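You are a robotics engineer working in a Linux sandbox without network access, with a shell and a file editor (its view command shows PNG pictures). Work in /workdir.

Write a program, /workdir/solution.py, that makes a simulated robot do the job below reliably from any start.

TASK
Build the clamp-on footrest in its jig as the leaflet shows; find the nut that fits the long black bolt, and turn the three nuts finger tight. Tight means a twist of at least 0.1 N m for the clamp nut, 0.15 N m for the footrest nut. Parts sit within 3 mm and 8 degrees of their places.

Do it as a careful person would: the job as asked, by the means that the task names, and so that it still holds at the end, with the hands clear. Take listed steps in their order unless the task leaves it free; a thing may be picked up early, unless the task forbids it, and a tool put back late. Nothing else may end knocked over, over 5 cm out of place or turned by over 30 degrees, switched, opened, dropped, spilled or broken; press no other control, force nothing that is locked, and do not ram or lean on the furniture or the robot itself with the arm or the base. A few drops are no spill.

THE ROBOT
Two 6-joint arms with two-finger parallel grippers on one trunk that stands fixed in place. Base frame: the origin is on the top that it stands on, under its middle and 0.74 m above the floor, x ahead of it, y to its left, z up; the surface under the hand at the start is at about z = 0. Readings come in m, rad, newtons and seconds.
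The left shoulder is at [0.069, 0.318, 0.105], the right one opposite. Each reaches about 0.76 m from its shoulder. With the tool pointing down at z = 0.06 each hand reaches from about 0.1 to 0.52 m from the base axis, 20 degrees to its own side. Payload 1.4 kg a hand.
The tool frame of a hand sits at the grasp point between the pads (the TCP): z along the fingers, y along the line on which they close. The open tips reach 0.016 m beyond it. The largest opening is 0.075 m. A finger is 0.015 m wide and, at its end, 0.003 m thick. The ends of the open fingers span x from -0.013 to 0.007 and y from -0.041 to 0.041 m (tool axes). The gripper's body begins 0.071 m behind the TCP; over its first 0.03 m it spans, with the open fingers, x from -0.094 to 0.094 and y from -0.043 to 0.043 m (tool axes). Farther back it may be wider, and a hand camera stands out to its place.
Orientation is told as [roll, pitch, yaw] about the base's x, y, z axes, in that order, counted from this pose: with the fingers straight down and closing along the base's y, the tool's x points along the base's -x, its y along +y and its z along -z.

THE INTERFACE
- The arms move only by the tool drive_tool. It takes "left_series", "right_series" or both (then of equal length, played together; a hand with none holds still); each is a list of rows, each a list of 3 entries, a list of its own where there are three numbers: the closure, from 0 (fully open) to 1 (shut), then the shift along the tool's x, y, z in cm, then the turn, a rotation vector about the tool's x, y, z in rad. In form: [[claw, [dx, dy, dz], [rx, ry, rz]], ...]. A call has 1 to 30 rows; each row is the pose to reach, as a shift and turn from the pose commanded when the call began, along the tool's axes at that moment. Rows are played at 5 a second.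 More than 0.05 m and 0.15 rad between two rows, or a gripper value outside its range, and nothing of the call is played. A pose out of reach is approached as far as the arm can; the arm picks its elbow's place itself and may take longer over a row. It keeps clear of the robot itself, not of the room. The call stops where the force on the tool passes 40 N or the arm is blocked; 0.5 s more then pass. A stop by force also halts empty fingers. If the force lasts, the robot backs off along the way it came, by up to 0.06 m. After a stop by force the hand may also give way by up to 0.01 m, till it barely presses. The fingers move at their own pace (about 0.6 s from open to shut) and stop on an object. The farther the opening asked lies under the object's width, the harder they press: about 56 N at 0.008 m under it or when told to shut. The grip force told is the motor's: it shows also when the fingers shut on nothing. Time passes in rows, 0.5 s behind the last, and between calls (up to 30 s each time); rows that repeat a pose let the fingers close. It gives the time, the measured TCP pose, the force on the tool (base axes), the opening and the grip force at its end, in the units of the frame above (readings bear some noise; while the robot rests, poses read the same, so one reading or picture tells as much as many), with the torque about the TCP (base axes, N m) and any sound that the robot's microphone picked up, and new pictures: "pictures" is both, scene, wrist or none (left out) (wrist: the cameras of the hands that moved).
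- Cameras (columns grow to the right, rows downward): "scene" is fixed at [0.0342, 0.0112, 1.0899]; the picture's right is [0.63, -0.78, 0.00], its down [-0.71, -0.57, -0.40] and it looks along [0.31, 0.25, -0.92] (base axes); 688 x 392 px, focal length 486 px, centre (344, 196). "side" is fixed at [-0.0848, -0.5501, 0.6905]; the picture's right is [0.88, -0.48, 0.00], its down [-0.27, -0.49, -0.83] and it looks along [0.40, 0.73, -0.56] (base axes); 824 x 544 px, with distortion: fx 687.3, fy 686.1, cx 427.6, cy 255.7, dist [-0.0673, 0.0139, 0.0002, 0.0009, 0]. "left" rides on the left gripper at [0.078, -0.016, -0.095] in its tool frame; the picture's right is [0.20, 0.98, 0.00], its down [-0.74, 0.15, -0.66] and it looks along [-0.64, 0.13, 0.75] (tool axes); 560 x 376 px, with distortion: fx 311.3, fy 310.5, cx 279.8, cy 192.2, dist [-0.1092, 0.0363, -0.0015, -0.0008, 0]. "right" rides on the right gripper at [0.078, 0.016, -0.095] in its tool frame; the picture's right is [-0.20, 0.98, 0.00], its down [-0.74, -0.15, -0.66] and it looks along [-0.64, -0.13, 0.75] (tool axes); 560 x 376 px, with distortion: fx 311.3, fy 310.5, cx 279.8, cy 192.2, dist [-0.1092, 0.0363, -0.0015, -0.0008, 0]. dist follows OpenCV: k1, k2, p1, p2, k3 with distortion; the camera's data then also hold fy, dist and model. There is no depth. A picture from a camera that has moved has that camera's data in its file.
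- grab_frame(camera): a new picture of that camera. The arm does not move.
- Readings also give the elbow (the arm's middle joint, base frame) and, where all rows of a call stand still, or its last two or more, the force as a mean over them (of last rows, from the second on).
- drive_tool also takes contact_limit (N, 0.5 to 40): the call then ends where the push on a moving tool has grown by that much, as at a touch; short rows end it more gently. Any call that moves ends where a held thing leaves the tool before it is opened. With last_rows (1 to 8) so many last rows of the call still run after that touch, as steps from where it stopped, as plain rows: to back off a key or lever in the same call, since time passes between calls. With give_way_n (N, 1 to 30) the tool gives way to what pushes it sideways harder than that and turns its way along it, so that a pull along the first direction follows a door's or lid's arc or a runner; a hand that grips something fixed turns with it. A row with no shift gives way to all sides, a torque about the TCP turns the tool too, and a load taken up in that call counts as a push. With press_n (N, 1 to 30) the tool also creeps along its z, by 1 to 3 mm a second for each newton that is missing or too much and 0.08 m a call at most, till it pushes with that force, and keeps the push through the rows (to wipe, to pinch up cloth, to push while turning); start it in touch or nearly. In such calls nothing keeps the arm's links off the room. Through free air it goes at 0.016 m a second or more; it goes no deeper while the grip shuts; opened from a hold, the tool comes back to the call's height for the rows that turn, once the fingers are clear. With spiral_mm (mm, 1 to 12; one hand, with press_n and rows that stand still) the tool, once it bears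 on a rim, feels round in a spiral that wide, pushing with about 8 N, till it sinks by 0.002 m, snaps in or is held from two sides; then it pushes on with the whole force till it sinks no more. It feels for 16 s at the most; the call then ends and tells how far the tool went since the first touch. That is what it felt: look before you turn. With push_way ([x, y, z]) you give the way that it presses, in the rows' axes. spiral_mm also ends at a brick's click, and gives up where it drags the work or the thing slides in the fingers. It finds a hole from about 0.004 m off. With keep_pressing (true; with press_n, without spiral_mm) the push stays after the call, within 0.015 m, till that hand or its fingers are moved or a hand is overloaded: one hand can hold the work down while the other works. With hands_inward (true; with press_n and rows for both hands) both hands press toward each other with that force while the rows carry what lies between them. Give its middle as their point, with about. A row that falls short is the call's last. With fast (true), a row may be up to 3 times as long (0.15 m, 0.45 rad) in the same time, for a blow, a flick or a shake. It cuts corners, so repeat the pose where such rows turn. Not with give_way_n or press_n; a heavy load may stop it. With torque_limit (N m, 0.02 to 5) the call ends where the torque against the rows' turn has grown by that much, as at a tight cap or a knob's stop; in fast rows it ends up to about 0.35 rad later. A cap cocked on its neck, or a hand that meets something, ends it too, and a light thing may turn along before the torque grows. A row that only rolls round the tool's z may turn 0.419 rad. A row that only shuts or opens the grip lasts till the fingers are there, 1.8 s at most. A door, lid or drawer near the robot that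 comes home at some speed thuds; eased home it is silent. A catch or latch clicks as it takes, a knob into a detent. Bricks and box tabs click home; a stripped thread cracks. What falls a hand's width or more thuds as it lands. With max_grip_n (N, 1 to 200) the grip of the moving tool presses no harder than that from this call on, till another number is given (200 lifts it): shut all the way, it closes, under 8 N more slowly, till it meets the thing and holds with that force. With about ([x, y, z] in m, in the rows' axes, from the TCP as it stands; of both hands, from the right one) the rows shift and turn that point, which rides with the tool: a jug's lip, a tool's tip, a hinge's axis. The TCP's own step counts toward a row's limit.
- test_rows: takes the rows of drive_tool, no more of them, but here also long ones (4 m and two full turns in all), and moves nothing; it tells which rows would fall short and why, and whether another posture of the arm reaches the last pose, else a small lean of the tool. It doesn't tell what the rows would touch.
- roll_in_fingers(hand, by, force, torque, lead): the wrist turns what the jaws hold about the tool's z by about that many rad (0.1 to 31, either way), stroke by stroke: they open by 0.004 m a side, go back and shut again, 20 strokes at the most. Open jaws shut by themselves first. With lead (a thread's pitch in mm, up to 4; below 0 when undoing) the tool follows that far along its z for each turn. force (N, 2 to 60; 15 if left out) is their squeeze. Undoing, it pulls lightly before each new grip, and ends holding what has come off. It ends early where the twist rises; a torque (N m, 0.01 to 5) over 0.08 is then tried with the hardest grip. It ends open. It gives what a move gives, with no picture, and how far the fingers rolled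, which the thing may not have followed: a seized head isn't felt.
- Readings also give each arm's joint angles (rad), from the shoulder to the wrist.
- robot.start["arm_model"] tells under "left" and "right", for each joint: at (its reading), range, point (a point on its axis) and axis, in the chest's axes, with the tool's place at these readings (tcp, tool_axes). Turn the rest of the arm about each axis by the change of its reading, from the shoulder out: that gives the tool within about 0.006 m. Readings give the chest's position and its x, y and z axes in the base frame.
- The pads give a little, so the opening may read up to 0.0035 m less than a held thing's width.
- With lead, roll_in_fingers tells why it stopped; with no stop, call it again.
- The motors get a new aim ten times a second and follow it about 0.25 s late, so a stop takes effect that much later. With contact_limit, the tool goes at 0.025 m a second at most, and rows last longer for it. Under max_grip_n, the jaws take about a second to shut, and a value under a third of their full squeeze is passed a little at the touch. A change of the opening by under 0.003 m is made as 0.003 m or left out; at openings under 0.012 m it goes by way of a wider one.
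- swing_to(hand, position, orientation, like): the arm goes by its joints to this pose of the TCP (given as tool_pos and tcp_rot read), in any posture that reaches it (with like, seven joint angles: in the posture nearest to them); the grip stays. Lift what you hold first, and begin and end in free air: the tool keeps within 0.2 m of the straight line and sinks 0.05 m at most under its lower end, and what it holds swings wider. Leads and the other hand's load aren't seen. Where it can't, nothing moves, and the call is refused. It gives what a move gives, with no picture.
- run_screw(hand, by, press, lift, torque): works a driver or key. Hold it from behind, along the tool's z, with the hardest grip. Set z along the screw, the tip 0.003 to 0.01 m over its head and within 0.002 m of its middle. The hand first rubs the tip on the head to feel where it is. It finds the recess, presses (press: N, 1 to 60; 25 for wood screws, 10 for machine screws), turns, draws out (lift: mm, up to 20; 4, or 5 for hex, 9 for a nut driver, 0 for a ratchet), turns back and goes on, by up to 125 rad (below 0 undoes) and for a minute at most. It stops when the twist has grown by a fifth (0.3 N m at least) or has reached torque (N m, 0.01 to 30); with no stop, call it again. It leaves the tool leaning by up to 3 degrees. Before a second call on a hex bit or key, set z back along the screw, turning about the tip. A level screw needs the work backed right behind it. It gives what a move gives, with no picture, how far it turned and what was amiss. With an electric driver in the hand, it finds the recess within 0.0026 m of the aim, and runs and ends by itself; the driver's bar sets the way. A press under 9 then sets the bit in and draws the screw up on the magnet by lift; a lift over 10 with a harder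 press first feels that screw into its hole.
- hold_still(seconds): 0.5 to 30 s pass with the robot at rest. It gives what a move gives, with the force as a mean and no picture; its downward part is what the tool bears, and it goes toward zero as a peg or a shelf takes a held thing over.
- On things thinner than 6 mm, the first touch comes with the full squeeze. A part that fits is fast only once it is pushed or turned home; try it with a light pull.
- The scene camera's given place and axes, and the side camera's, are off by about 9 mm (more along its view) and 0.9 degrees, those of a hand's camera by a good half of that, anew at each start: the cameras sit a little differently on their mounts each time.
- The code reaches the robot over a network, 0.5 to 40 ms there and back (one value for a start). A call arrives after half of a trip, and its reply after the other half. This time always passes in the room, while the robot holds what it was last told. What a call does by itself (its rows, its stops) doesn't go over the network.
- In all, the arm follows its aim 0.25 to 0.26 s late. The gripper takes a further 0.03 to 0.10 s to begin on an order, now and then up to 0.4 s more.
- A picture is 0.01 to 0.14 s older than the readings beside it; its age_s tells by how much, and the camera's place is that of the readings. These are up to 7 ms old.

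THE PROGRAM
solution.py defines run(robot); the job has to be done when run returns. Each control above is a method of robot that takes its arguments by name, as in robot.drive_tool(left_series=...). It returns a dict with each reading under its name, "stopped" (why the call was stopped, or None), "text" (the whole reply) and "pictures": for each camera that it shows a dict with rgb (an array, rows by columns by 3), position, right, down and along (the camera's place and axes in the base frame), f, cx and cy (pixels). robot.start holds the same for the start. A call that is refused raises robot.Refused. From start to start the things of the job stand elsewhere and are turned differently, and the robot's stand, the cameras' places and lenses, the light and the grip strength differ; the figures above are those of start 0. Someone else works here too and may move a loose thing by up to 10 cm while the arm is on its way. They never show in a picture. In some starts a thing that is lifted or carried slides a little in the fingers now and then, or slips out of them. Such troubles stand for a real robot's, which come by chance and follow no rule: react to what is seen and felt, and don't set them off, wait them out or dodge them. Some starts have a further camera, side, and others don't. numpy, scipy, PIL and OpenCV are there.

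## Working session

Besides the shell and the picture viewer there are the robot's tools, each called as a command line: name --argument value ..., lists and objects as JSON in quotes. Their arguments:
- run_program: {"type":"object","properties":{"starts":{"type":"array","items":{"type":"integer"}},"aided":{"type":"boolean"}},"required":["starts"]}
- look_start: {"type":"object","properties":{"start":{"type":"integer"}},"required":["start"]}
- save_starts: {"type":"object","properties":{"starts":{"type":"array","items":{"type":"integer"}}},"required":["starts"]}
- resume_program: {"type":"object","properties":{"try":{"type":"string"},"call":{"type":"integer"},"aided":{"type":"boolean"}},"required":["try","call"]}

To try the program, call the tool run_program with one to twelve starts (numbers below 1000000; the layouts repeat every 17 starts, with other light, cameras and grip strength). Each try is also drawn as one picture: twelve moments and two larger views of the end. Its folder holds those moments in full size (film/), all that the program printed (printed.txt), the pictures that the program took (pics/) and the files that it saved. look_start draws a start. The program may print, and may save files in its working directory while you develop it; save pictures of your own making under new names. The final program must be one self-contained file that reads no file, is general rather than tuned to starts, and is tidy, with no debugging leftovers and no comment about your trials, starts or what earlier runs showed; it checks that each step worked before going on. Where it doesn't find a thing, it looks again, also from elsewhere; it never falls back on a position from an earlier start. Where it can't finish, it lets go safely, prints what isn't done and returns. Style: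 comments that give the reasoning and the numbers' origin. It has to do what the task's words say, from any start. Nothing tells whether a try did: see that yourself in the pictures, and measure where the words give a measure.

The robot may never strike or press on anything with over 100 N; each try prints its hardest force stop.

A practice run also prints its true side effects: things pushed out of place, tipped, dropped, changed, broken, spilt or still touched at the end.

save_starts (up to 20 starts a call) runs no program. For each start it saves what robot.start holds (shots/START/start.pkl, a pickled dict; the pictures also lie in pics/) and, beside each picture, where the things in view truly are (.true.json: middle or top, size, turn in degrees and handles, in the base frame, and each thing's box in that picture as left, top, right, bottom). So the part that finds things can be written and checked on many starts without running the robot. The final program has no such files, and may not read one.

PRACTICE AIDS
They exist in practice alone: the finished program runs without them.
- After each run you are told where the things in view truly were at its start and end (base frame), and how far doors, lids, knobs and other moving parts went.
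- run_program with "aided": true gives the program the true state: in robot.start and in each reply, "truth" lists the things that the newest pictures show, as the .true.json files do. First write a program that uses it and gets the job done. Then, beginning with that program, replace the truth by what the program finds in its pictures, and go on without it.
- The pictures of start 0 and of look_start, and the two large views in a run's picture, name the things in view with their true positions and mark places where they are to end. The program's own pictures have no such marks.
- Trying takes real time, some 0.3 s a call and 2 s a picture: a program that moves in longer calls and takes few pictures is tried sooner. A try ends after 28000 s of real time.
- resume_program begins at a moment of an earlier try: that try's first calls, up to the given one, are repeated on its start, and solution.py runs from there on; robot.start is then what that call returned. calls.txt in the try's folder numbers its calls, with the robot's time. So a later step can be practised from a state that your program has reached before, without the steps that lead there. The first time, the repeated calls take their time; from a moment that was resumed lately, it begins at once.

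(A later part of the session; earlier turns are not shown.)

```bash
cd /workdir; cat src/e_hand.py src/a_geom.py src/c_arm.py
```

```text
# ---------------------------------------------------------------------------------- the hand

OPEN = 0.075
RAIL_ROW = 338          # below this row of a hand's picture the gripper's rail may show
# Where the hand cameras are meant to sit in the tool frame (the mean of what the robot tells).
MOUNTS = {"left": pose((0.078, -0.0162, -0.095), (-0.5998, -0.4876, 1.303)),
          "right": pose((0.078, 0.0161, -0.095), (-0.5149, -0.6322, 1.6898))}
# What the calibration finds, with its spread beforehand: the offset of each joint's reading, a shift
# and a tilt of the whole arm, and the camera's shift and turn on its mount.
OFFSET, SHIFT, TILT, MOUNT = slice(0, 6), slice(6, 9), slice(9, 11), slice(11, 17)
CALIBRATION_DOUBT = np.r_[0.012, 0.006, 0.005, [0.08] * 3, [0.001] * 3, [0.005] * 2, [0.0035] * 3, [0.005] * 3]
# The fingertips are only millimetres from where they are read although they are turned by degrees, so
# shift and tilt are counted at the TCP in this posture, in the middle of the arm's range.
MIDDLE = np.array([0, 0.44, 1.3, 1.41, PI / 2, 0])


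def bend(q, play):
    """What the readings miss of each joint's angle: its sag under the levers beyond it, and its play.

    The factors belong to this make of arm; they were fitted to some hundred pictures of known things.
    """
    upper, fore, pitch = np.moveaxis(np.cumsum(q[..., 1:4], -1), -1, 0)
    hand, none = np.sin(pitch) * np.sin(q[..., 4]), 0 * pitch
    sag = [none, 6.5 * np.sin(upper) + 4.1 * np.sin(fore) + 1.6 * hand, 4.1 * np.sin(fore) + 1.6 * hand, 8.8 * hand,
           -5.2 * np.cos(pitch) * np.cos(q[..., 4]), none]
    return (np.stack(sag, -1) - play * np.array([2.8, 0.1, 0.4, 0.7, 1.1, 0.7])) / 1000


def hand_balls():
    """Balls (x, y, z, radius) in the tool frame that cover the +y finger, and the gripper's body.

    The farther from the fingertips, the more a small turn of the tool tells, and the larger they are.
    """
    finger = []
    for solid in FINGER.solids:
        for t in np.linspace(0, 1, 4):
            layer = solid[:4] + t * (solid[4:] - solid[:4])
            (x0, _, z), (x1, thick, _) = layer.min(0), layer.max(0)
            xs, radius = np.linspace(x0, x1, int((x1 - x0) / (9 * MM)) + 2), 0.05 * (TIP - z)
            finger.append(grid(xs, (radius, thick), [z], [radius]).round(6))
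    rail = np.vstack([grid(np.linspace(-94, 8, 10), np.linspace(-43, 43, 8), [-71], [5]),
                      grid(np.linspace(-84, -2, 4), (-33, 0, 33), [-88], [16])])
    motor = grid([-44], [0], [-110, -135], [34])
    camera = np.array([[82, 0, -100, 26], [50, 0, -120, 20], [20, 0, -125, 20]])
    return np.unique(np.vstack(finger), axis=0), np.vstack([rail, motor, camera]) * MM


FINGER_BALLS, BODY_BALLS = hand_balls()
BODY = Shape([box(-94, 8, -43, 43, -104, -71), cylinder(34, -170, -104, x=-44, n=8), box(10, 105, -35, 35, -140, -85)], step=20)
# A few large balls round the open gripper, for keeping the two arms apart.
BULK = np.array([(x, s * y, z, r) for s in (-1, 1) for x, y, z, r in (
    (-4, 26, -4, 28), (-22, 32, -42, 40), (-66, 24, -78, 42), (-8, 24, -82, 36), (-44, 0, -122, 42), (66, 8, -110, 46))]) * MM
# The robot refuses to bring its gripper, taken as wide open, near its own base and upper arm. These
# balls (one side, and the camera) and the sizes in own_gap match what test_rows refuses within 5 mm.
GUARDED = np.array([(7, 42, 11, 0), (-5, 38, -23, 14), (-3, 53, -62, 12), (-54, 47, -58, 17), (82, 18, -114, 16)]) * MM


class Hand:
    """One arm with its gripper and camera.

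    Joint angles are always the readings' ones; poses are true ones, after calibration.
    """

    def __init__(self, robot, side):
        self.robot, self.side, self.arm = robot, side, Arm(robot.start, side)
        self.other = None           # the other Hand
        self.calibration = np.zeros(17)
        self.calibrated = False
        self.table = None           # the table's tones in its camera
        self.sample = None          # one of its views, with the fingers open
        self.floor = 0.125          # it travels above this height, which clears the long bolt while that is loose
        self.error = np.eye(4)      # at the jig: what a pose has to be multiplied by, for the tool to get there
        self.held = None            # the Thing in the fingers, with its pose in the tool frame
        self.held_width = 0
        self.opening = OPEN         # as commanded
        self.play = np.zeros(6)     # at which end of its play each joint is
        self.q = np.array(robot.start[side + "_joint angles"])[JOINTS]
        self.aim, self.aim_known = self.q, False        # the commanded joint angles
        # A joint trails its command by sag + friction * (way it last moved). Both are tracked, from
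        # 0.005 to 0.015 rad of friction at first, and are added to every command.
        self.way = np.zeros(6)
        self.lag = np.c_[np.zeros(6), [0.005, 0.015, 0.015, 0.013, 0.008, 0.007]]
        self.lag_doubt = np.tile(np.diag([0.01, 0.005]) ** 2, (6, 1, 1))
        self.read(robot.start)

    def call(self, control, **arguments):
        """Use a control. Its reply is read for both arms, since the idle one creeps by millimetres."""
        try:
            reply = getattr(self.robot, control)(**arguments)
        except self.robot.Refused as refusal:
            raise Stopped(f"the {self.side} arm refuses: {refusal}") from None
        self.read(reply)
        self.other.read(reply)
        return reply

    def read(self, reply):
        """Take the joint angles from a reply, refined by the tool's position, which is told more finely."""
        q = np.array(reply[self.side + "_joint angles"])[JOINTS]
        J = self.arm.jacobian(q)[:3]
        miss = np.array(reply[self.side + "_tool_pos"]) - self.arm.forward(q)[:3, 3]
        q += J.T @ np.linalg.solve(J @ J.T + 0.03 * np.eye(3), miss)
        self.play = np.clip(self.play + (q - self.q) / 0.005, -1, 1)
        self.q, self.width, self.reply = q, reply[self.side + "_width"], reply

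    def tool_at(self, q, play=0, calibration=None):
        c = self.calibration if calibration is None else calibration
        return self.stand(c) @ self.arm.forward(q + c[OFFSET] + bend(q, play))

    def stand(self, c):
        """The shift and tilt of the whole arm. The readings lean back by 0.013 rad against its sag."""
        read, true = self.arm.forward([MIDDLE, MIDDLE + c[OFFSET] + bend(MIDDLE, 0)])[:, :3, 3]
        return pose(read + c[SHIFT], np.r_[c[TILT] - (0, 0.013), 0]) @ pose(-true)

    def mount(self, calibration=None):
        c = (self.calibration if calibration is None else calibration)[MOUNT]
        return pose(c[:3]) @ moved(MOUNTS[self.side], np.r_[0, 0, 0, c[3:]])

    @property
    def tool(self):
        return self.tool_at(self.q, self.play)

    @property
    def column(self):
        """Points up the waist."""
        return apply(self.stand(self.calibration), np.c_[np.tile(self.arm.base, (3, 1)), (0.02, 0.06, 0.1)])

    def solve(self, T):
        q = self.arm.inverse(inv(self.stand(self.calibration)) @ T) - self.calibration[OFFSET]
        return q - bend(q, self.play)

    def balls(self, q, opening):
        """Balls that cover the gripper, and balls that cover the arm, at a stack of joint angles."""
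        finger = FINGER_BALLS + (0, opening / 2, 0, 0)
        gripper = np.vstack([finger, finger * (1, -1, 1, 1), BODY_BALLS])
        gripper[-3:, 1] = MOUNTS[self.side][1, 3] * np.array([1, 0.7, 0.3])
        links = self.stand(self.calibration) @ self.arm.links(q + self.calibration[OFFSET] + bend(q, 0))
        points = self.arm.points
        arm = [apply(links[:, i], np.linspace(points[i], points[i + 1], n)) for i, n in ((1, 8), (2, 8), (3, 3))]
        return apply(links[:, 5] @ self.arm.tool, gripper[:, :3]), gripper[:, 3], np.concatenate(arm, 1), 0.042

    def bulk(self, q):
        """The middles and radii of a few balls that cover the whole arm, at a stack of joint angles."""
        _, _, arm, thick = self.balls(q, OPEN)
        middles = np.concatenate([apply(self.tool_at(q), BULK[:, :3]), arm], 1)
        return middles, np.r_[BULK[:, 3], np.full(arm.shape[1], thick + 0.005)]

    def screens(self, tool):
        """The gripper's shapes and their poses."""
        return [(FINGER, tool @ np.diag([1, s, 1, 1]) @ pose((0, self.width / 2, 0))) for s in (-1, 1)] + [(BODY, tool)]

    def own_gap(self, q):
        """How far a stack of postures is from those that the robot refuses as meeting its body."""
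        balls = np.vstack([GUARDED[:-1], GUARDED[:-1] * (1, -1, 1, 1),
                           GUARDED[-1:] * (1, np.sign(MOUNTS[self.side][1, 3]), 1, 1)])
        links, base = self.arm.links(q), np.r_[self.arm.base, 0]
        at = apply(links[..., 5, :, :] @ self.arm.tool, balls[:, :3])
        shoulder, elbow = self.arm.points[1:3]
        off = apply(inv(links[..., 1, :, :]), at) - shoulder
        along = np.clip(off[..., 2:], 0, (elbow - shoulder)[2])
        gaps = [norm(off - along * (0, 0, 1), axis=-1) - 0.04, norm(off, axis=-1) - 0.0465,
                norm(np.maximum(abs(at - base) - (0.018, 0.084, 0.051), 0), axis=-1) - 0.0205]
        return (np.min(gaps, 0) - balls[:, 3]).min(-1)

    def allowed(self, path):
        """Whether the robot would go down and up this way, given from the bottom, with the command leading it."""
        if self.own_gap(path).min() > 0.018:
            return True
        if not self.aim_known:
            self.find_aim()
        wide = np.r_[path[-1, 0], MIDDLE[1:5], path[-1, 5]]
        lead = self.lag[:, 1] * np.sign(path[0] - path[1])
        path = np.vstack([np.linspace(self.aim, wide, 8)[1:], np.linspace(wide, path[-1], 8)[1:],
                          path[::-1] + self.lag[:, 0] + lead, path + self.lag[:, 0] - lead])
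        steps = inv(self.arm.forward(self.aim)) @ self.arm.forward(self.arm.within(path, 0.01))
        try:
            return "short" not in self.robot.test_rows(**self.rows(steps, self.opening))["text"]
        except self.robot.Refused:
            return False

    def look(self):
        view = View(self.robot.grab_frame(camera=self.side)["pictures"][self.side])
        view.hand, view.q, view.play, view.width = self, self.q, self.play, self.width
        return self.place_camera(view)

    def place_camera(self, view):
        """Give a view of this hand its camera's pose, and blind it to the gripper."""
        view.T = self.tool_at(view.q, view.play) @ self.mount()
        blind = np.zeros_like(view.blind)
        blind[RAIL_ROW:] = True
        for s in (-1, 1):
            blind |= view.silhouette(FINGER, inv(self.mount()) @ np.diag([1, s, 1, 1]) @ pose((0, view.width / 2, 0)))
        # Till the camera's place on its mount is known, the fingers may be 6 mm from where they are thought.
        view.blind = ndimage.binary_dilation(blind, iterations=3 if self.calibrated else 16)
        return view

    def look_close(self):
        """A view in which the fingers hide only what lies behind them."""
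        view = self.look()
        view.blind = np.arange(len(view.blind))[:, None] + 0 * view.blind > RAIL_ROW
        view.screens = self.screens(inv(self.mount()))[:2]
        view.load = self.held and self.held.shape
        return view

    def find_aim(self):
        """Make the command known, which it is not at the start or after a stop: swing to where the tool is.

        Close to its own body the robot refuses that; then the command is guessed, till the next move.
        """
        q = self.arm.within(self.q, 0.02)
        T = self.arm.forward(q)
        try:
            self.call("swing_to", hand=self.side, position=T[:3, 3].tolist(), like=np.insert(q, 2, 0).tolist(),
                      orientation=Rotation.from_matrix((T @ DOWN)[:3, :3]).as_euler("xyz").tolist())
            self.aim, self.way, self.aim_known = q, np.zeros(6), True
        except Stopped:
            self.aim = self.q + self.lag[:, 0] + self.lag[:, 1] * self.way

    def rows(self, steps, opening):
        return {self.side + "_series": [[float(1 - opening / OPEN), (100 * T[:3, 3]).tolist(), turn_of(T).tolist()]
                                        for T in steps]}

    def play_rows(self, steps, opening, **options):
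        """One call; raises Stopped if the robot ends it early or falls short."""
        reply = self.call("drive_tool", **self.rows(steps, opening), **options)
        self.opening = opening
        if reply["stopped"] or any("out of reach" in key for key in reply):
            self.aim_known = False
            raise Stopped(f"the {self.side} arm stopped: {reply['stopped'] or 'out of reach'}")

    def grip(self, opening, squeeze=200):
        """Move the fingers alone."""
        self.play_rows([np.eye(4)] * 2, min(opening, OPEN), max_grip_n=squeeze)

    def follow(self, path, opening=None, hold=2, free=True, **options):
        """Move through joint angles, one a row, and rest for some rows. free: nothing is touched."""
        if not self.aim_known:
            self.find_aim()
        path = np.atleast_2d(path)
        if self.arm.room(path).min() < -0.2:
            raise Trouble(f"a move is out of the {self.side} arm's reach")
        before, aims = self.q, [self.aim]
        for last, q in zip(np.vstack([before, path]), path):
            self.way = np.clip(self.way + (q - last) / 0.0015, -1, 1)
            aim = self.arm.within(q + self.lag[:, 0] + self.lag[:, 1] * self.way, 0.005)
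            step = inv(self.arm.forward(aims[-1])) @ self.arm.forward(aim)
            n = int(max(norm(step[:3, 3]) / 0.047, norm(turn_of(step)) / 0.14)) + 1   # a row's limits
            aims += list(np.linspace(aims[-1], aim, n + 1)[1:])
        aims = np.array(aims[1:] + aims[-1:] * hold)
        for first in range(0, len(aims), 30):
            chunk = aims[first:first + 30]
            self.play_rows(inv(self.arm.forward(self.aim)) @ self.arm.forward(chunk),
                           self.opening if opening is None else min(opening, OPEN), **options)
            self.aim = chunk[-1]
        if free:
            # In free air, friction shows as 6 N upward at the most.
            if self.reply[self.side + "_force"][2] > 10:
                raise Trouble(f"the {self.side} hand has come down on something")
            if self.aim_known:
                self.learn_lag(norm(self.q - before))

    def learn_lag(self, distance):
        """One Kalman step for each joint that is pushing against its friction."""
        self.lag_doubt += np.diag([0.0012 ** 2 + 0.008 ** 2 * distance, 0.0007 ** 2])
        for j in np.flatnonzero(abs(self.way) == 1):
            h, P = np.array([1, self.way[j]]), self.lag_doubt[j]
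            gain = P @ h / (h @ P @ h + 0.002 ** 2)
            self.lag[j] += gain * (self.aim[j] - self.q[j] - h @ self.lag[j])
            self.lag_doubt[j] = P - np.outer(gain, h @ P)
        self.lag = np.clip(self.lag, (-0.05, 0), (0.05, 0.04))

    def line(self, T, step=4 * MM, start=None):
        """Joint angles along the straight line to T."""
        start = self.tool if start is None else start
        off = inv(start) @ T
        x = np.r_[off[:3, 3], turn_of(off)]
        n = int(max(norm(x[:3]) / step, norm(x[3:]) / (10 * step))) + 1
        return self.solve(moved(start, np.outer(np.arange(1, n + 1) / n, x)))

    def glide(self, T, step=4 * MM, **options):
        """Go straight to T, by so much a row."""
        path = self.line(T, step)
        if self.arm.room(path).min() < -0.01:
            raise Trouble("a straight move is out of reach")
        self.follow(path, **options)

    def rise(self, height):
        """Go straight up by this height, or as far as the joints allow."""
        path = self.line(up(height) @ self.tool)
        path = path[np.cumprod(self.arm.room(path) > min(0.01, self.arm.room(self.q) - 0.01)).astype(bool)]
        if len(path):
            self.follow(path, free=False)

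    def settle(self, T, within=0.5 * MM, point=(0, 0, 0), tries=5, free=True):
        """Bring the tool to T, till a point that rides on it is there within so much.

        Where it may touch something, the joints' friction cannot be learnt; then what is missing is added to the aim.
        """
        extra = np.zeros(3)
        for attempt in range(tries):
            miss = (T - self.tool)[:3] @ (*point, 1)
            if norm(miss * (1, 1, 0.7)) < within:
                return
            if attempt and not free:
                extra += np.clip(miss, -3 * MM, 3 * MM) * (0.6, 0.6, 1)
            self.glide(pose(extra) @ T, free=free)
"""Builds the clamp-on footrest in its jig.

The arm's readings are several degrees off, and the parts fit within half a millimetre. So the
program first calibrates the arm and its camera on the jig, and from then on measures everything
by fitting models of the parts to the edges in the hand camera's pictures: the part on the table
before each grasp, and the held part together with its seat before each insertion.

Poses are 4 x 4 matrices in the base frame, in metres. Shapes are given in millimetres.
"""
import copy
import functools
import itertools

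import cv2
import numpy as np
from scipy import ndimage
from scipy.spatial import ConvexHull
from scipy.spatial.transform import Rotation

MM = 1e-3
PI = np.pi
norm = np.linalg.norm
inv = np.linalg.inv


class Trouble(Exception):
    """A step did not work out; it may be tried again."""


class Stopped(Trouble):
    """The robot refused a move, or ended it early."""


# ---------------------------------------------------------------------------------- geometry

def pose(shift=(0, 0, 0), turn=(0, 0, 0)):
    """The pose with this origin and rotation vector; either may be a stack."""
    shift, turn = np.broadcast_arrays(np.asarray(shift, float), np.asarray(turn, float))
    T = np.zeros(shift.shape[:-1] + (4, 4))
    T[..., :3, :3] = Rotation.from_rotvec(turn.reshape(-1, 3).copy()).as_matrix().reshape(T.shape[:-2] + (3, 3))
    T[..., :3, 3] = shift
    T[..., 3, 3] = 1
    return T


def about(axis, angle):
    return pose(turn=np.multiply.outer(angle, np.eye(3)["xyz".index(axis)]))


def up(height):
    return pose(np.multiply.outer(height, [0, 0, 1.0]))


def turn_of(T):
    return Rotation.from_matrix(T[..., :3, :3]).as_rotvec()


def yaw_of(T):
    return np.arctan2(T[..., 1, 0], T[..., 0, 0])


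def tilt_of(T):
    return np.arccos(np.clip(T[..., 2, 2], -1, 1))


def apply(T, points):
    return points @ np.swapaxes(T[..., :3, :3], -1, -2) + T[..., None, :3, 3]


def moved(T, x):
    """T shifted by x[:3] and turned about its own origin by x[3:], both along its own axes."""
    return T @ pose(x[..., :3], x[..., 3:6])


def unit(vectors):
    return vectors / (norm(vectors, axis=-1, keepdims=True) + 1e-12)


def wrap(angle, period=2 * PI):
    return (angle + period / 2) % period - period / 2


def grid(*axes):
    return np.stack(np.meshgrid(*axes, indexing="ij"), -1).reshape(-1, len(axes)).astype(float)


# The tool pointing straight down, closing along the base's y: the interface's zero orientation.
DOWN = about("y", PI)


# ---------------------------------------------------------------------------------- kinematics

JOINTS = [0, 1, 3, 4, 5, 6]     # the readings list seven angles, of which the third is a dummy


class Arm:
    """The arm as its readings describe it: a waist, three parallel joints, wrist tilt and roll."""

    def __init__(self, start, side):
        model = start["arm_model"][side]
        self.limits = np.array(model["range"])[JOINTS]
        points = np.array(model["point"])[JOINTS] + start["chest position"]
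        axes = np.array(model["axis"])[JOINTS]
        tool = pose(np.add(model["tcp"], start["chest position"]))
        tool[:3, :3] = np.transpose(model["tool_axes"])
        # Turned back to all angles zero, the arm stands square to the base's axes.
        self.set_joints(points, axes / norm(axes, axis=1)[:, None])
        back = self.links(-np.array(model["at"])[JOINTS])
        self.points = np.array([apply(T, p[None])[0] for T, p in zip(back, points)])
        self.points[:, 1] = self.points[0, 1]
        self.points[4:] = self.points[3, 0], self.points[0, 1], self.points[4, 2]
        self.axes = np.round([T[:3, :3] @ a for T, a in zip(back, axes)])
        self.set_joints(self.points, self.axes)
        self.tool = back[5] @ tool
        self.tool[:3, :3] = np.round(self.tool[:3, :3])
        self.base = self.points[0, :2]

    def set_joints(self, points, axes):
        self.twists = np.zeros((6, 4, 4))
        self.twists[:, :3, :3] = np.cross(np.eye(3), axes[:, None])
        self.twists[:, :3, 3] = np.cross(points, axes)

    def links(self, q):
        """How each link has moved from where it is at all angles zero."""
        q = np.asarray(q)[..., None, None]
        T = np.eye(4) + np.sin(q) * self.twists + (1 - np.cos(q)) * (self.twists @ self.twists)
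        for i in range(1, 6):
            T[..., i, :, :] = T[..., i - 1, :, :] @ T[..., i, :, :]
        return T

    def forward(self, q):
        return self.links(q)[..., 5, :, :] @ self.tool

    def inverse(self, T):
        """Joint angles with the elbow up, in closed form; NaN beyond the arm's length."""
        motion = T @ inv(self.tool)
        wrist = apply(motion, self.points[4:5])[..., 0, :]
        out = wrist[..., :2] - self.base
        waist = np.arctan2(out[..., 1], out[..., 0])
        M = about("z", -waist) @ motion
        sign = self.axes[4, 0]
        pitch = np.arctan2(sign * M[..., 0, 1], sign * M[..., 2, 1]) % (2 * PI)
        tilt = np.arccos(np.clip(M[..., 1, 1], -1, 1))
        roll = np.arctan2(sign * M[..., 1, 0], -sign * M[..., 1, 2])
        # In the arm's plane a vector is z + ix, so that a turn about y is a factor exp(i angle).
        shoulder, elbow, fore, hand = self.points[1:5, 2] + 1j * (self.points[1:5, 0] - self.base[0])
        reach = wrist[..., 2] + 1j * norm(out, axis=-1) - (hand - fore) * np.exp(1j * pitch) - shoulder
        upper, lower = elbow - shoulder, fore - elbow
        cos = (abs(reach) ** 2 - abs(upper) ** 2 - abs(lower) ** 2) / (2 * abs(upper) * abs(lower))
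        q3 = np.arccos(np.where(abs(cos) < 1, cos, np.nan)) - np.angle(lower / upper)
        q2 = np.angle(reach) - np.angle(upper + lower * np.exp(1j * q3))
        return np.stack([waist * self.axes[0, 2], q2, q3, pitch - q2 - q3, tilt, roll], -1)

    def room(self, q):
        """The least angle to a joint's limit."""
        return np.nan_to_num(np.minimum(q - self.limits[:, 0], self.limits[:, 1] - q), nan=-1).min(-1)

    def within(self, q, margin):
        return np.clip(q, self.limits[:, 0] + margin, self.limits[:, 1] - margin)

    def jacobian(self, q):
        """Shift and turn of the tool (base axes) for each joint."""
        L = self.links(q)
        axes = np.einsum("iab,ib->ia", L[:, :3, :3], self.axes)
        points = np.einsum("iab,ib->ia", L[:, :3, :3], self.points) + L[:, :3, 3]
        return np.vstack([np.cross(axes, (L[5] @ self.tool)[:3, 3] - points).T, axes.T])
```

```bash
cd /workdir; cat src/d_view.py src/g_calib.py; cat dev.py; cat ry.py ed.py; ls runs | tail -30
```

```text
# ---------------------------------------------------------------------------------- pictures

class View:
    """A picture with its camera; T is the camera's pose (x right, y down, z along the view)."""

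    def __init__(self, picture):
        self.rgb = np.asarray(picture["rgb"])
        self.focal = np.array([picture["f"], picture.get("fy", picture["f"])])
        self.middle = np.array([picture["cx"], picture["cy"]])
        self.lens = np.array(picture.get("dist", np.zeros(5)), float)
        self.T = pose(picture["position"], Rotation.from_matrix(
            np.transpose([picture["right"], picture["down"], picture["along"]])).as_rotvec())
        self.blind = np.zeros(self.rgb.shape[:2], bool)
        self.screens = []       # shapes that ride with the camera, and their poses in its frame
        self.load = None        # the shape of what its hand holds
        # The square root evens out edges in light and shade; two colour channels go with it.
        root = np.sqrt(self.rgb.astype(np.float32) + 8) * 16
        grey = root.mean(2)
        self.image = np.dstack([grey, (root[..., 0] - root[..., 2]) / 2, root[..., 1] - grey])

    def grain(self):
        """The direction of the edge at each pixel, as a complex number with twice its angle, up to 1 long."""
        smooth = cv2.GaussianBlur(self.image, (0, 0), 0.7)
        slope = (cv2.Sobel(smooth, cv2.CV_32F, 1, 0) + 1j * cv2.Sobel(smooth, cv2.CV_32F, 0, 1)) / 8
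        return ((slope ** 2).sum(2) / ((abs(slope) ** 2).sum(2) + 3 ** 2)).astype(np.complex64)

    def grains(self):
        """The grain spread over 0, 2, 4 and 8 pixels, and made up so that a lone edge is nearly as strong."""
        parts = np.dstack([self.grain.real, self.grain.imag])
        spread = [cv2.GaussianBlur(parts, (0, 0), s) @ np.complex64([1, 1j]) * (1 + s * s / 3) ** 0.5 for s in (2, 4, 8)]
        return np.array([self.grain] + [grain / np.maximum(abs(grain), 1) for grain in spread])

    def pixels(self, points):
        """Where points, given in the camera's frame, appear."""
        xy = points[..., :2] / np.maximum(points[..., 2:], 1e-3)
        x, y = np.moveaxis(np.clip(xy, -1.6, 1.6), -1, 0)
        k1, k2, p1, p2 = self.lens[:4].tolist()
        r2 = x * x + y * y
        gain = 1 + k1 * r2 + k2 * r2 * r2
        gain += 2 * (p1 * y + p2 * x)
        (fx, fy), (cx, cy) = self.focal.tolist(), self.middle.tolist()
        return np.stack([(x * gain + p2 * r2) * fx + cx, (y * gain + p1 * r2) * fy + cy], -1)

    def project(self, points):
        return self.pixels(apply(inv(self.T), points))

    def on_level(self, pixels, z):
        """Where the rays of these pixels meet the height z."""
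        K = np.array([[self.focal[0], 0, self.middle[0]], [0, self.focal[1], self.middle[1]], [0, 0, 1]])
        xy = cv2.undistortPoints(np.array(pixels, float).reshape(-1, 1, 2), K, self.lens).reshape(-1, 2)
        rays = np.c_[xy, np.ones(len(xy))] @ self.T[:3, :3].T
        return self.T[:3, 3] + rays * ((z - self.T[2, 3]) / np.minimum(rays[:, 2:], -1e-3))

    def read(self, image, pixels, *layers):
        u, v = np.moveaxis((pixels + 0.5).astype(int), -1, 0)
        return image[(*layers, v.clip(0, len(self.rgb) - 1), u.clip(0, self.rgb.shape[1] - 1))]

    def shows(self, pixels):
        (u, v), (rows, columns) = np.moveaxis(pixels, -1, 0), self.blind.shape
        return (u > 3) & (v > 3) & (u < columns - 4) & (v < rows - 4) & ~self.read(self.blind, pixels)

    def silhouette(self, shape, T):
        """The pixels that a shape covers, with T its pose in the camera's frame."""
        mask = np.zeros(self.blind.shape, np.uint8)
        for solid in shape.solids:
            points = apply(T, solid)
            if points[:, 2].max() > 0.01:
                hull = cv2.convexHull(np.round(self.pixels(points) * 8).astype(np.int32))
                cv2.fillConvexPoly(mask, hull, 1, cv2.LINE_8, 3)
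        return mask > 0

    def edges(self, shape, T, screens=()):
        """The edge points of a shape that show: on the shape, in the picture, and their normals.

        T and the poses of the screens, which are other things that may hide it, are in the camera's frame.
        """
        k = shape.seen(inv(T)[:3, 3])
        points = apply(T, shape.points[k])
        pixels = self.pixels(points)
        # Very near, the arm's error of a millimetre is too many pixels; a held part is free of that error.
        keep = self.shows(pixels) & (points[:, 2] > (0.03 if shape is self.load else 0.07))
        for other, S in [*screens, *self.screens]:
            back = inv(S)
            keep &= ~other.hides(back[:3, 3], apply(back, points), 0.3 * MM)
        k, points, pixels = k[keep], points[keep], pixels[keep]
        along = self.pixels(points + 1e-4 * shape.tangents[k] @ T[:3, :3].T) - pixels
        return shape.points[k], pixels, along[:, ::-1] * (-1, 1) / (norm(along, axis=1, keepdims=True) + 1e-12)

    def slopes(self, pixels, normals, offsets):
        """The picture's slope along the normals at these offsets, which are half a pixel apart."""
        steps = np.arange(offsets[0] - 1, offsets[-1] + 1.01, 0.5)
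        profile = 0
        for aside in (-1.2, 0, 1.2):
            at = (pixels + aside * normals[:, ::-1] * (-1, 1))[:, None] + steps[:, None] * normals[:, None]
            profile = profile + cv2.remap(self.image, at.astype(np.float32), None, cv2.INTER_CUBIC,
                                          borderMode=cv2.BORDER_REPLICATE)
        return norm(profile[:, 4:] - profile[:, :-4], axis=2) / 6

    def match(self, pixels, normals, reach):
        """How far along each normal the likeliest edge lies, and how much to trust it."""
        offsets = np.arange(-reach, reach + 0.01, 0.5)
        slope = self.slopes(pixels, normals, offsets)
        before, at, after = slope[:, :-2], slope[:, 1:-1], slope[:, 2:]
        merit = ((at >= before) & (at > after)) * at / (at + 4) * np.exp(-0.8 * (offsets[1:-1] / reach) ** 2)
        best = np.arange(len(pixels)), merit.argmax(1)
        a, b, c = before[best], at[best], after[best]
        offset = offsets[1:-1][best[1]] + 0.25 * np.clip((a - c) / np.minimum(a - 2 * b + c, -1e-6), -1, 1)
        return offset, (merit.max(1) > 0) * b * b / (b * b + 9)


def fit(sights, place, x, doubt, reaches, mean=None, noise=1.0):
    """Find the numbers x that lay the shapes' edges on the edges in the pictures.

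    sights lists (view, shape, screens), and place(x) gives each shape's pose in its camera's frame.
    doubt is the spread of x about the mean beforehand, and noise that of an edge in pixels. Edges
    are sought within each of the reaches in turn. Returns x and the share of edges that were found.
    """
    x = np.array(x, float)
    mean = x.copy() if mean is None else mean
    weight = np.diag(np.power(doubt, -2.0))
    found = 0
    for reach in reaches:
        poses = place(x)
        change = np.array([place(x + 1e-6 * e) - poses for e in np.eye(len(x))]) / 1e-6
        rows = []
        for i, (view, shape, screens) in enumerate(sights):
            points, pixels, normals = view.edges(shape, poses[i], screens)
            if len(points):
                at = apply(poses[i], points)
                pull = np.stack([((view.pixels(at + 1e-6 * e) - pixels) * normals).sum(1) for e in np.eye(3)], 1)
                J = np.einsum("ma,kma->mk", pull / 1e-6, apply(change[:, i], points))
                rows.append((J, *view.match(pixels, normals, reach)))
        if not rows:
            return x, 0
        J, offset, trust = map(np.concatenate, zip(*rows))
        step = np.zeros(len(x))
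        for _ in range(4):      # reweighting leaves out the edges that belong to something else
            w = trust / (1 + (4 * (offset - J @ step) / reach) ** 2) / noise ** 2
            step = np.linalg.solve(J.T @ (J * w[:, None]) + weight, J.T @ (w * offset) + weight @ (mean - x))
        x += step
        found = (trust * (abs(offset - J @ step) < 0.7)).sum() / max(len(trust), 30)
    return x, found


def locate(thing, views, doubt, reaches, others=(), pivot=None):
    """A thing's pose, refined within the doubt: shift and turn along the pivot's axes, or the base's at its middle."""
    pivot = pose(thing.centre) if pivot is None else pivot
    cameras, rest = inv([view.T for view in views]), inv(pivot) @ thing.T
    sights = [(view, thing.shape, [(other.shape, C @ other.T) for other in others if other is not thing])
              for view, C in zip(views, cameras)]
    x, _ = fit(sights, lambda x: cameras @ moved(pivot, x) @ rest, np.zeros(6), np.maximum(doubt, 1e-6), reaches, noise=2)
    return moved(pivot, x) @ rest


def measure(views, things, doubts, anchors=(), reaches=(4, 3, 2, 2), held=None, pivots=None):
    """Refine the things' poses together with the cameras', which the anchors pin down.

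    Each thing has a doubt: shift and turn along the axes of its pivot, by default its own frame.
    One of them may be held, and so rides with the first camera. Returns their poses and the cameras'.
    """
    poses = np.array([thing.T for thing in [*things, *anchors]])
    pivots = np.array([thing.T for thing in things] if pivots is None else pivots).reshape(-1, 4, 4)
    # A calibrated camera errs by about 1.5 mm and 0.006 rad, counted at what it looks at.
    spots = np.array([view.T for view in views]) @ up(0.16)
    doubt = np.r_[np.tile([1.5 * MM] * 3 + [0.006] * 3, len(views)), np.ravel(doubts)]
    rides = np.array([thing is held for thing in [*things, *anchors]])[:, None, None]

    def unpack(x):
        x = x.reshape(-1, 6)
        cameras = moved(spots, x[:len(views)]) @ up(-0.16)
        now = np.concatenate([moved(pivots, x[len(views):]) @ inv(pivots) @ poses[:len(things)], poses[len(things):]])
        return np.where(rides, cameras[0] @ inv(views[0].T) @ now, now), cameras

    def place(x):
        now, cameras = unpack(x)
        return (inv(cameras)[:, None] @ now).reshape(-1, 4, 4)

    shapes = [thing.shape for thing in [*things, *anchors]]
    sights = [(view, shape, [(other, T) for k, (other, T) in enumerate(zip(shapes, inv(view.T) @ poses)) if k != i])
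              for view in views for i, shape in enumerate(shapes)]
    x, _ = fit(sights, place, np.zeros(len(doubt)), np.maximum(doubt, 1e-6), reaches, noise=2)
    now, cameras = unpack(x)
    return now[:len(things)], cameras


def scan(thing, views, shifts, turns=(np.eye(4),), others=(), slack=0):
    """Try the thing at these shifts (base axes) and turns (its own axes); edges may be off by the slack.

    Returns the best pose and its score: 1 if the pictures have an edge along all of its edges, 0 by chance.
    """
    best = thing.T, -1
    for turn in turns:
        T, total, count = thing.T @ turn, 0, 0
        for view in views:
            camera = inv(view.T)
            points, _, normals = view.edges(thing.shape, camera @ T,
                                            [(other.shape, camera @ other.T) for other in others if other is not thing])
            every = slice(None, None, len(points) // 120 + 1)
            points = apply(camera @ T, points[every])
            at = view.pixels(np.float32(points) + np.float32(shifts @ camera[:3, :3].T)[:, None])
            grain = (view.read(view.grains, at, np.digitize(view.focal[0] * slack / points[:, 2], (1.4, 2.8, 5.6)))
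                     if slack else view.read(view.grain, at))
            agree = (grain * (normals[every] @ (1, -1j)) ** 2).real
            total, count = total + (agree * view.shows(at)).sum(1), count + len(points)
        if count and total.max() / max(count, 40) > best[1]:
            best = pose(shifts[total.argmax()]) @ T, total.max() / max(count, 40)
    return best


def square(half, step, heights=(0,)):
    steps = np.arange(-round(half / step), round(half / step) + 1) * step
    return grid(steps, steps, heights)


# ---------------------------------------------------------------------------------- calibration

def blue(rgb):
    """The jig's blue: its share of blue over red is about 0.25, and the table's about -0.3."""
    rgb = cv2.blur(rgb, (3, 3)).astype(float)
    return (rgb[..., 2] - rgb[..., 0]) / (rgb[..., 2] + rgb[..., 0] + 10) > 0.06


def jig_guesses(views):
    """Places on the table where a patch of the plate's size is blue and its surroundings are not."""
    xs, ys = np.arange(0, 0.62, 0.005), np.arange(-0.75, 0.8, 0.005)
    cells = grid(xs, ys, [0.015])
    count = total = 0
    for view in views:
        pixels = view.project(cells)
        count = count + view.shows(pixels)
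        total = total + view.shows(pixels) * view.read(blue(view.rgb), pixels)
    share = (total / np.maximum(count, 1)).reshape(len(xs), len(ys))
    score = 2 * ndimage.uniform_filter(share, 25, mode="constant") - 1.5 * ndimage.uniform_filter(share, 41)
    score = ndimage.gaussian_filter(score, 1)
    peaks = np.argwhere((score == ndimage.maximum_filter(score, 31)) & (score > 0.25))
    return [pose((xs[i], ys[j], 0)) for i, j in sorted(peaks, key=lambda p: -score[tuple(p)])[:3]]


def tour(hand, q):
    """An order of these postures that always goes to the nearest one next."""
    left, order, at = list(range(len(q))), [], hand.q
    while left:
        order.append(min(left, key=lambda i: norm((q[i] - at) * (2, 1, 1, 1, 1, 1))))
        left.remove(order[-1])
        at = q[order[-1]]
    return order


def views_from(bench, hand, postures):
    views = []
    for i in tour(hand, postures):
        try:
            bench.travel(hand, postures[i], hold=5)
            if not hand.held and hand.opening < OPEN:
                hand.grip(OPEN)
            views.append(hand.look())
        except Trouble as trouble:
            print("a view is left out:", trouble)
    return views


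def jig_views(bench, hand, jig, count):
    """Pictures of the jig from postures that differ as much as they can."""
    for lowest, farthest in ((0.6, 0.36), (0.4, 0.46)):       # lower and farther only if the jig is out of reach
        q, _ = bench.viewpoints(hand, jig[:3, 3] + (0, 0, 0.02), np.arange(0.2, farthest, 0.05), lowest=lowest)
        q = q[::len(q) // 1200 + 1]
        q = q[bench.clearance(hand, q, floor=hand.floor - 0.01) > 0.015]
        if len(q) > 20 * count:
            break
    if len(q) < count:
        raise Trouble("the jig cannot be seen from enough sides")
    spread = q * (1, 1, 1, 1, 1.3, 0.6)
    chosen = [norm(spread - spread.mean(0), axis=1).argmin()]
    while len(chosen) < count:
        chosen.append(norm(spread[:, None] - spread[chosen], axis=2).min(1).argmax())
    return views_from(bench, hand, q[chosen])


def calibrate(hand, views, jig, jig_known):
    """Fit the hand's calibration, and the jig's pose unless it is known, to pictures of the jig. Returns that pose."""
    if len(views) < 5:
        raise Trouble("too few views of the jig")
    q, play = np.array([view.q for view in views]), np.array([view.play for view in views])

    def place(x):
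        cameras = hand.tool_at(q, play, x[:17]) @ hand.mount(x[:17])
        return inv(cameras) @ moved(jig, np.r_[x[17:19], 0, 0, 0, x[19]])

    doubt = np.r_[CALIBRATION_DOUBT, [1e-6] * 3 if jig_known else (0.015, 0.015, 0.3)]
    x = np.r_[hand.calibration, 0, 0, 0]
    if not hand.calibrated:
        # At first the jig shows up to 50 pixels from where it is expected, too far to match edges.
        # So the middles of the blue patches are matched first, and the jig's turn by their overlap.
        patches = []
        for view, T in zip(views, place(x)):
            labels, n = ndimage.label(blue(view.rgb) & ~view.blind)
            near = ndimage.binary_dilation(view.silhouette(JIG, T), iterations=25)
            patches.append(ndimage.binary_fill_holes(labels == 1 + np.bincount(labels[near], minlength=n + 2)[1:].argmax()))
        middle = np.array([[0, 0, 0.015]])
        for step in range(7):
            if step in (2, 4) and not jig_known:
                def overlap(yaw):
                    masks = [view.silhouette(JIG, T) & ~view.blind for view, T in zip(views, place(np.r_[x[:19], yaw]))]
                    return sum((a & b).sum() / max((a | b).sum(), 1) for a, b in zip(masks, patches))
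                best = max(x[19] + (np.arange(-PI, PI, PI / 18) if step == 2 else np.arange(-0.12, 0.13, 0.03)), key=overlap)
                jig, x[19] = jig @ about("z", best), 0
                x[17:19] = about("z", -best)[:2, :2] @ x[17:19]
            masks = [view.silhouette(JIG, T) & ~view.blind for view, T in zip(views, place(x))]
            good = np.array([min(a.sum(), b.sum()) > 1500 for a, b in zip(masks, patches)])
            if good.sum() < 4:
                raise Trouble("no jig here")
            miss = np.array([np.subtract(ndimage.center_of_mass(b), ndimage.center_of_mass(a))[::-1]
                             for a, b, ok in zip(masks, patches, good) if ok]).ravel()
            at = np.array([views[0].pixels(apply(place(x + 1e-6 * e), middle))[good].ravel()
                           for e in np.vstack([np.zeros(20), np.eye(20)])])
            J = (at[1:] - at[0]).T / 1e-6
            w = 1 / (1 + (miss / (60 if step < 2 else 8)) ** 2) / 4 ** 2
            x += np.linalg.solve(J.T @ (J * w[:, None]) + np.diag(doubt ** -2), J.T @ (w * miss) - x / doubt ** 2)
    # Edges of one picture err together by about 0.3 pixels, so each of some hundreds counts as 5 pixels.
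    sights = [(view, JIG, ()) for view in views]
    x, _ = fit(sights, place, x, doubt, (10, 8, 6, 5, 4, 3), np.zeros(20), noise=5)
    # Now the fingers are near enough to be matched too. They tie the camera to the tool.
    hand.calibration, hand.calibrated = x[:17], True
    bare = [copy.copy(hand.place_camera(view)) for view in views if view.width > OPEN - 0.001]
    for view in bare:
        view.blind = np.arange(len(view.blind))[:, None] + 0 * view.blind > RAIL_ROW
    x, _ = fit(sights + [(view, OPEN_FINGERS, ()) for view in bare],
               lambda x: np.concatenate([place(x), [inv(hand.mount(x[:17]))] * len(bare)]),
               x, doubt, (10, 8, 6, 4, 3, 2, 2), np.zeros(20), noise=5)
    found = fit(sights, place, x, np.full(20, 1e-9), (2,))[1]
    if found < 0.35:
        hand.calibration, hand.calibrated = np.zeros(17), False
        raise Trouble("the jig's edges do not fit")
    hand.calibration = x[:17]
    for view in views:
        hand.sample = hand.place_camera(view)
    jig = moved(jig, np.r_[x[17:19], 0, 0, 0, x[19]])
    hand.table = table_tone(views, jig)
    note("calibrated", len(views), round(found, 2))
    return jig


def survey(bench, hand, centre, radius, seen):
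    """Look over the table round a centre, till it all has been seen well from two sides, as far as it can be."""
    cells = grid(np.arange(-0.03, 0.56, 0.025), np.arange(-0.7, 0.76, 0.025), [0.005])
    cells = cells[norm(cells[:, :2] - centre[:2], axis=1) < radius]
    random, sample = np.random.default_rng(len(seen)), hand.sample
    q = random.uniform(np.maximum(hand.arm.limits[:, 0] + 0.06, (-1.8, -0.8, 0.8, 0.2, 0.7, -3)),
                       np.minimum(hand.arm.limits[:, 1] - 0.06, (1.8, 0.8, 2.4, 3, 2.45, 3)), (30000, 6))
    tools = hand.tool_at(q)
    keep = (tools[:, 2, 3] > hand.floor + 0.02) & (tools[:, 2, 3] < 0.25) & ((tools @ hand.mount())[:, 2, 2] < -0.45)
    q = q[keep & (tools[:, 0, 3] > 0.05) & (abs(tools[:, 1, 3]) < 0.65)][:1000]
    q = q[hand.own_gap(q) > 0.03]
    q = q[bench.clearance(hand, q, floor=hand.floor - 0.01) > 0.015]

    def quality(camera):
        """About the pixels per millimetre on each cell, up to 1.2."""
        eye, local = camera[:3, 3], apply(inv(camera), cells)
        rays = cells - eye
        length = norm(rays, axis=1)
        hidden = ~sample.shows(sample.pixels(local)) | (local[:, 2] < 0)
        for post in [(0, 0)] + [other.arm.base for other in bench.hands]:
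            t = np.clip(rays[:, :2] @ (post - eye[:2]) / (rays[:, :2] ** 2).sum(1), 0, 1)
            hidden |= norm(eye[:2] + t[:, None] * rays[:, :2] - post, axis=1) < 0.045
        return np.minimum(0.31 / length * np.sqrt(eye[2] / length), 1.2) * ~hidden

    best = np.sort([np.zeros(len(cells))] * 2 + [quality(view.T) for view in seen], axis=0)[-2:]
    options = np.array([quality(camera) for camera in hand.tool_at(q) @ hand.mount()])
    chosen = []
    while len(chosen) < 16:
        gain = (np.maximum(options - best[1], 0) + 0.6 * np.maximum(np.minimum(options, best[1]) - best[0], 0)).sum(1)
        gain[chosen] = 0
        if gain.max() < 5:
            break
        chosen.append(gain.argmax())
        best = np.sort([*best, options[chosen[-1]]], axis=0)[-2:]
    return views_from(bench, hand, q[chosen])
import pickle,time,numpy as np
from kin import *
class Log:
    """records every call and reply"""
    def __init__(s,robot):
        s.r=robot; s.start=robot.start; s.Refused=robot.Refused; s.f=open('log.pkl','wb'); s.n=0; s.last=robot.start
        pickle.dump(('start',{},robot.start),s.f); s.f.flush()
    def __getattr__(s,name):
        def f(**k):
            t=time.time()
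            s.n+=1
            r=getattr(s.r,name)(**k)
            if 'left_joint angles' in r: s.last=r
            r2=dict(r); r2['_real']=time.time()-t; r2['_n']=s.n
            pickle.dump((name,k,r2),s.f); s.f.flush()
            return r
        return f
    def note(s,tag,**k): pickle.dump(('note:'+tag,k,{}),s.f); s.f.flush()
def load(p):
    L=[]
    with open(p+'/log.pkl','rb') as f:
        while True:
            try: L.append(pickle.load(f))
            except EOFError: break
    return L
class H:
    def __init__(s,robot,hand):
        s.r=robot; s.h=hand; s.arm=Arm(robot.start,hand); s.last=robot.start; s.claw=0; s.cp=None
    @property
    def p(s): return np.array(s.last[s.h+'_tool_pos'])
    @property
    def R(s): return rpy2R(s.last[s.h+'_tcp_rot'])
    @property
    def q(s): return np.array(s.last[s.h+'_joint angles'])[IDX]
    def swing(s,p,R):
        s.last=s.r.swing_to(hand=s.h,position=[float(x) for x in p],orientation=[float(x) for x in R2rpy(R)]); s.cp=np.array(p,float); s.cR=R
        s.r.note('cmd',p=s.cp,R=s.cR)
    def path(s,poses,**k):
        rows=[[s.claw,(100*s.cR.T@(p-s.cp)).tolist(),Rot.from_matrix(s.cR.T@R).as_rotvec().tolist()] for p,R in poses]
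        s.last=s.r.drive_tool(**{s.h+'_series':rows},**k); s.cp=np.array(poses[-1][0],float); s.cR=poses[-1][1]
        s.r.note('cmd',p=s.cp,R=s.cR)
        return s.last
    def go(s,p,R,step=0.03,astep=0.12,hold=0,**k):
        p=np.array(p,float); w=Rot.from_matrix(R@s.cR.T).as_rotvec()
        n=min(30-hold,int(max(1,np.ceil(np.linalg.norm(p-s.cp)/step),np.ceil(np.linalg.norm(w)/astep))))
        return s.path([(s.cp+(p-s.cp)*i/n,rv(w*i/n)@s.cR) for i in range(1,n+1)]+[(p,R)]*hold,**k)
    def look(s): return s.r.grab_frame(camera=s.h)['pictures'][s.h]
import io,sys
class _P(pickle.Pickler):
    def persistent_id(s,o):
        if isinstance(o,Log): return ('robot',)
        if isinstance(o,type) and o.__name__ in('Job','Hand','Arm','Bench','Thing','Shape','View','Step'): return ('class',o.__name__)
        if type(o).__name__=='Shape':
            g=type(o).__init__.__globals__
            for k,v in [*g['SHAPES'].items(),('jig',g['JIG'])]:
                if v is o: return ('shape',k)
def save(job,robot,name):
    with open(name+'.ck','wb') as f: _P(f).dump((job,robot.n))
    r=robot.last; pickle.dump((r['time'],np.r_[r['left_joint angles'],r['right_joint angles']]),open(name+'.key','wb'))
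    return robot.n
def restore(path,robot,g):
    class U(pickle.Unpickler):
        def persistent_load(s,p):
            if p[0]=='robot': return robot
            if p[0]=='class': return g[p[1]]
            return g['JIG'] if p[1]=='jig' else g['SHAPES'][p[1]]
    job,n=U(open('/workdir/runs/'+path+'.ck','rb')).load()
    if robot is not None: robot.n=n
    return job

def which(start,prefix):
    import glob
    q=np.r_[start['left_joint angles'],start['right_joint angles']]; best=[]
    for f in glob.glob('/workdir/runs/%s*/s*.key'%(prefix or '')):
        t,k=pickle.load(open(f,'rb')); best.append((round(np.abs(k-q).sum()+abs(t-start['time'])/100,2),f[14:-4]))
    return min(best)[1]
def upgrade(job,first):
    if not hasattr(job,'failed'):
        job.failed=[]; job.last_seen={}; job.lying=None
        for i,s in enumerate(job.steps): s.aim=s.thing.T if s.thing else None; s.stuck=False; s.done=i<first
# replays a run's replies to the present code
from rp import *; mm=lib.mm
class End(BaseException): pass
class Replay:
    class Refused(Exception): pass
    def __init__(s,run,first=0,last=1e9):
        s.f=open(run+'/log.pkl','rb'); s.start=pickle.load(s.f)[2]; s.first=first; s.stop=last; s.n=0
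    def note(s,*a,**k): pass
    def __getattr__(s,name):
        def f(**k):
            if name=='test_rows' and getattr(s,'free',0) is True: return {'text':''}
            while True:
                try: n,_,r=pickle.load(s.f)
                except EOFError: raise End
                if not n.startswith('note') and r['_n']>s.first and (n!='test_rows' or name==n): break
            if n!=name or r['_n']>s.stop: print('diverged',n,name,r['_n']); raise End
            s.last=r; return r
        return f
def job_at(run,ck=None,last=1e9):
    run=glob.glob('runs/'+run)[0]; R=Replay(run,0,last)
    if ck is None: return Job(R),R
    job=dev.restore(run[5:]+'/s%d'%ck,R,vars(lib)); R.first=R.n; dev.upgrade(job,ck); return job,R
def why(B,h,q,op=None,held=None):
    """clearance from each thing alone"""
    keep=B.things,B.leaflets,B.fixed; B.things=B.leaflets=B.fixed=[]; out={'none':B.clearance(h,q,op,held).min()}
    for i,t in enumerate(keep[0]+keep[1]+keep[2]):
        B.things=[t]; c=B.clearance(h,q,op,held).min()
        if c<out['none']: out[t.kind+mm(t.centre)]=c
    B.things,B.leaflets,B.fixed=keep; return {k:round(float(v)*1000,1) for k,v in out.items()}
def sub(f,a,b,n=1):
    f='/workdir/src/'+f+'.py' if '.' not in f else f
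    s=open(f).read(); assert s.count(a)>=1,(f,a); assert n!=1 or s.count(a)==1,(f,a,s.count(a)); open(f,'w').write(s.replace(a,b))
def between(f,a,b,new):
    f='/workdir/src/'+f+'.py'
    s=open(f).read(); i=s.index(a); j=s.index(b,i) if b else len(s); open(f,'w').write(s[:i]+new+s[j:])
017_start27
017_start28
018_start29
018_start30
018_start31
018_start32
018_start33
018_start34
018_start35
018_start36
019_start37
019_start38
019_start39
019_start40
020_start37
021_start38
022_start41
022_start42
022_start43
022_start44
022_start45
022_start46
023_start47
023_start48
023_start49
023_start50
023_start51
023_start56
023_start57
023_start63
```

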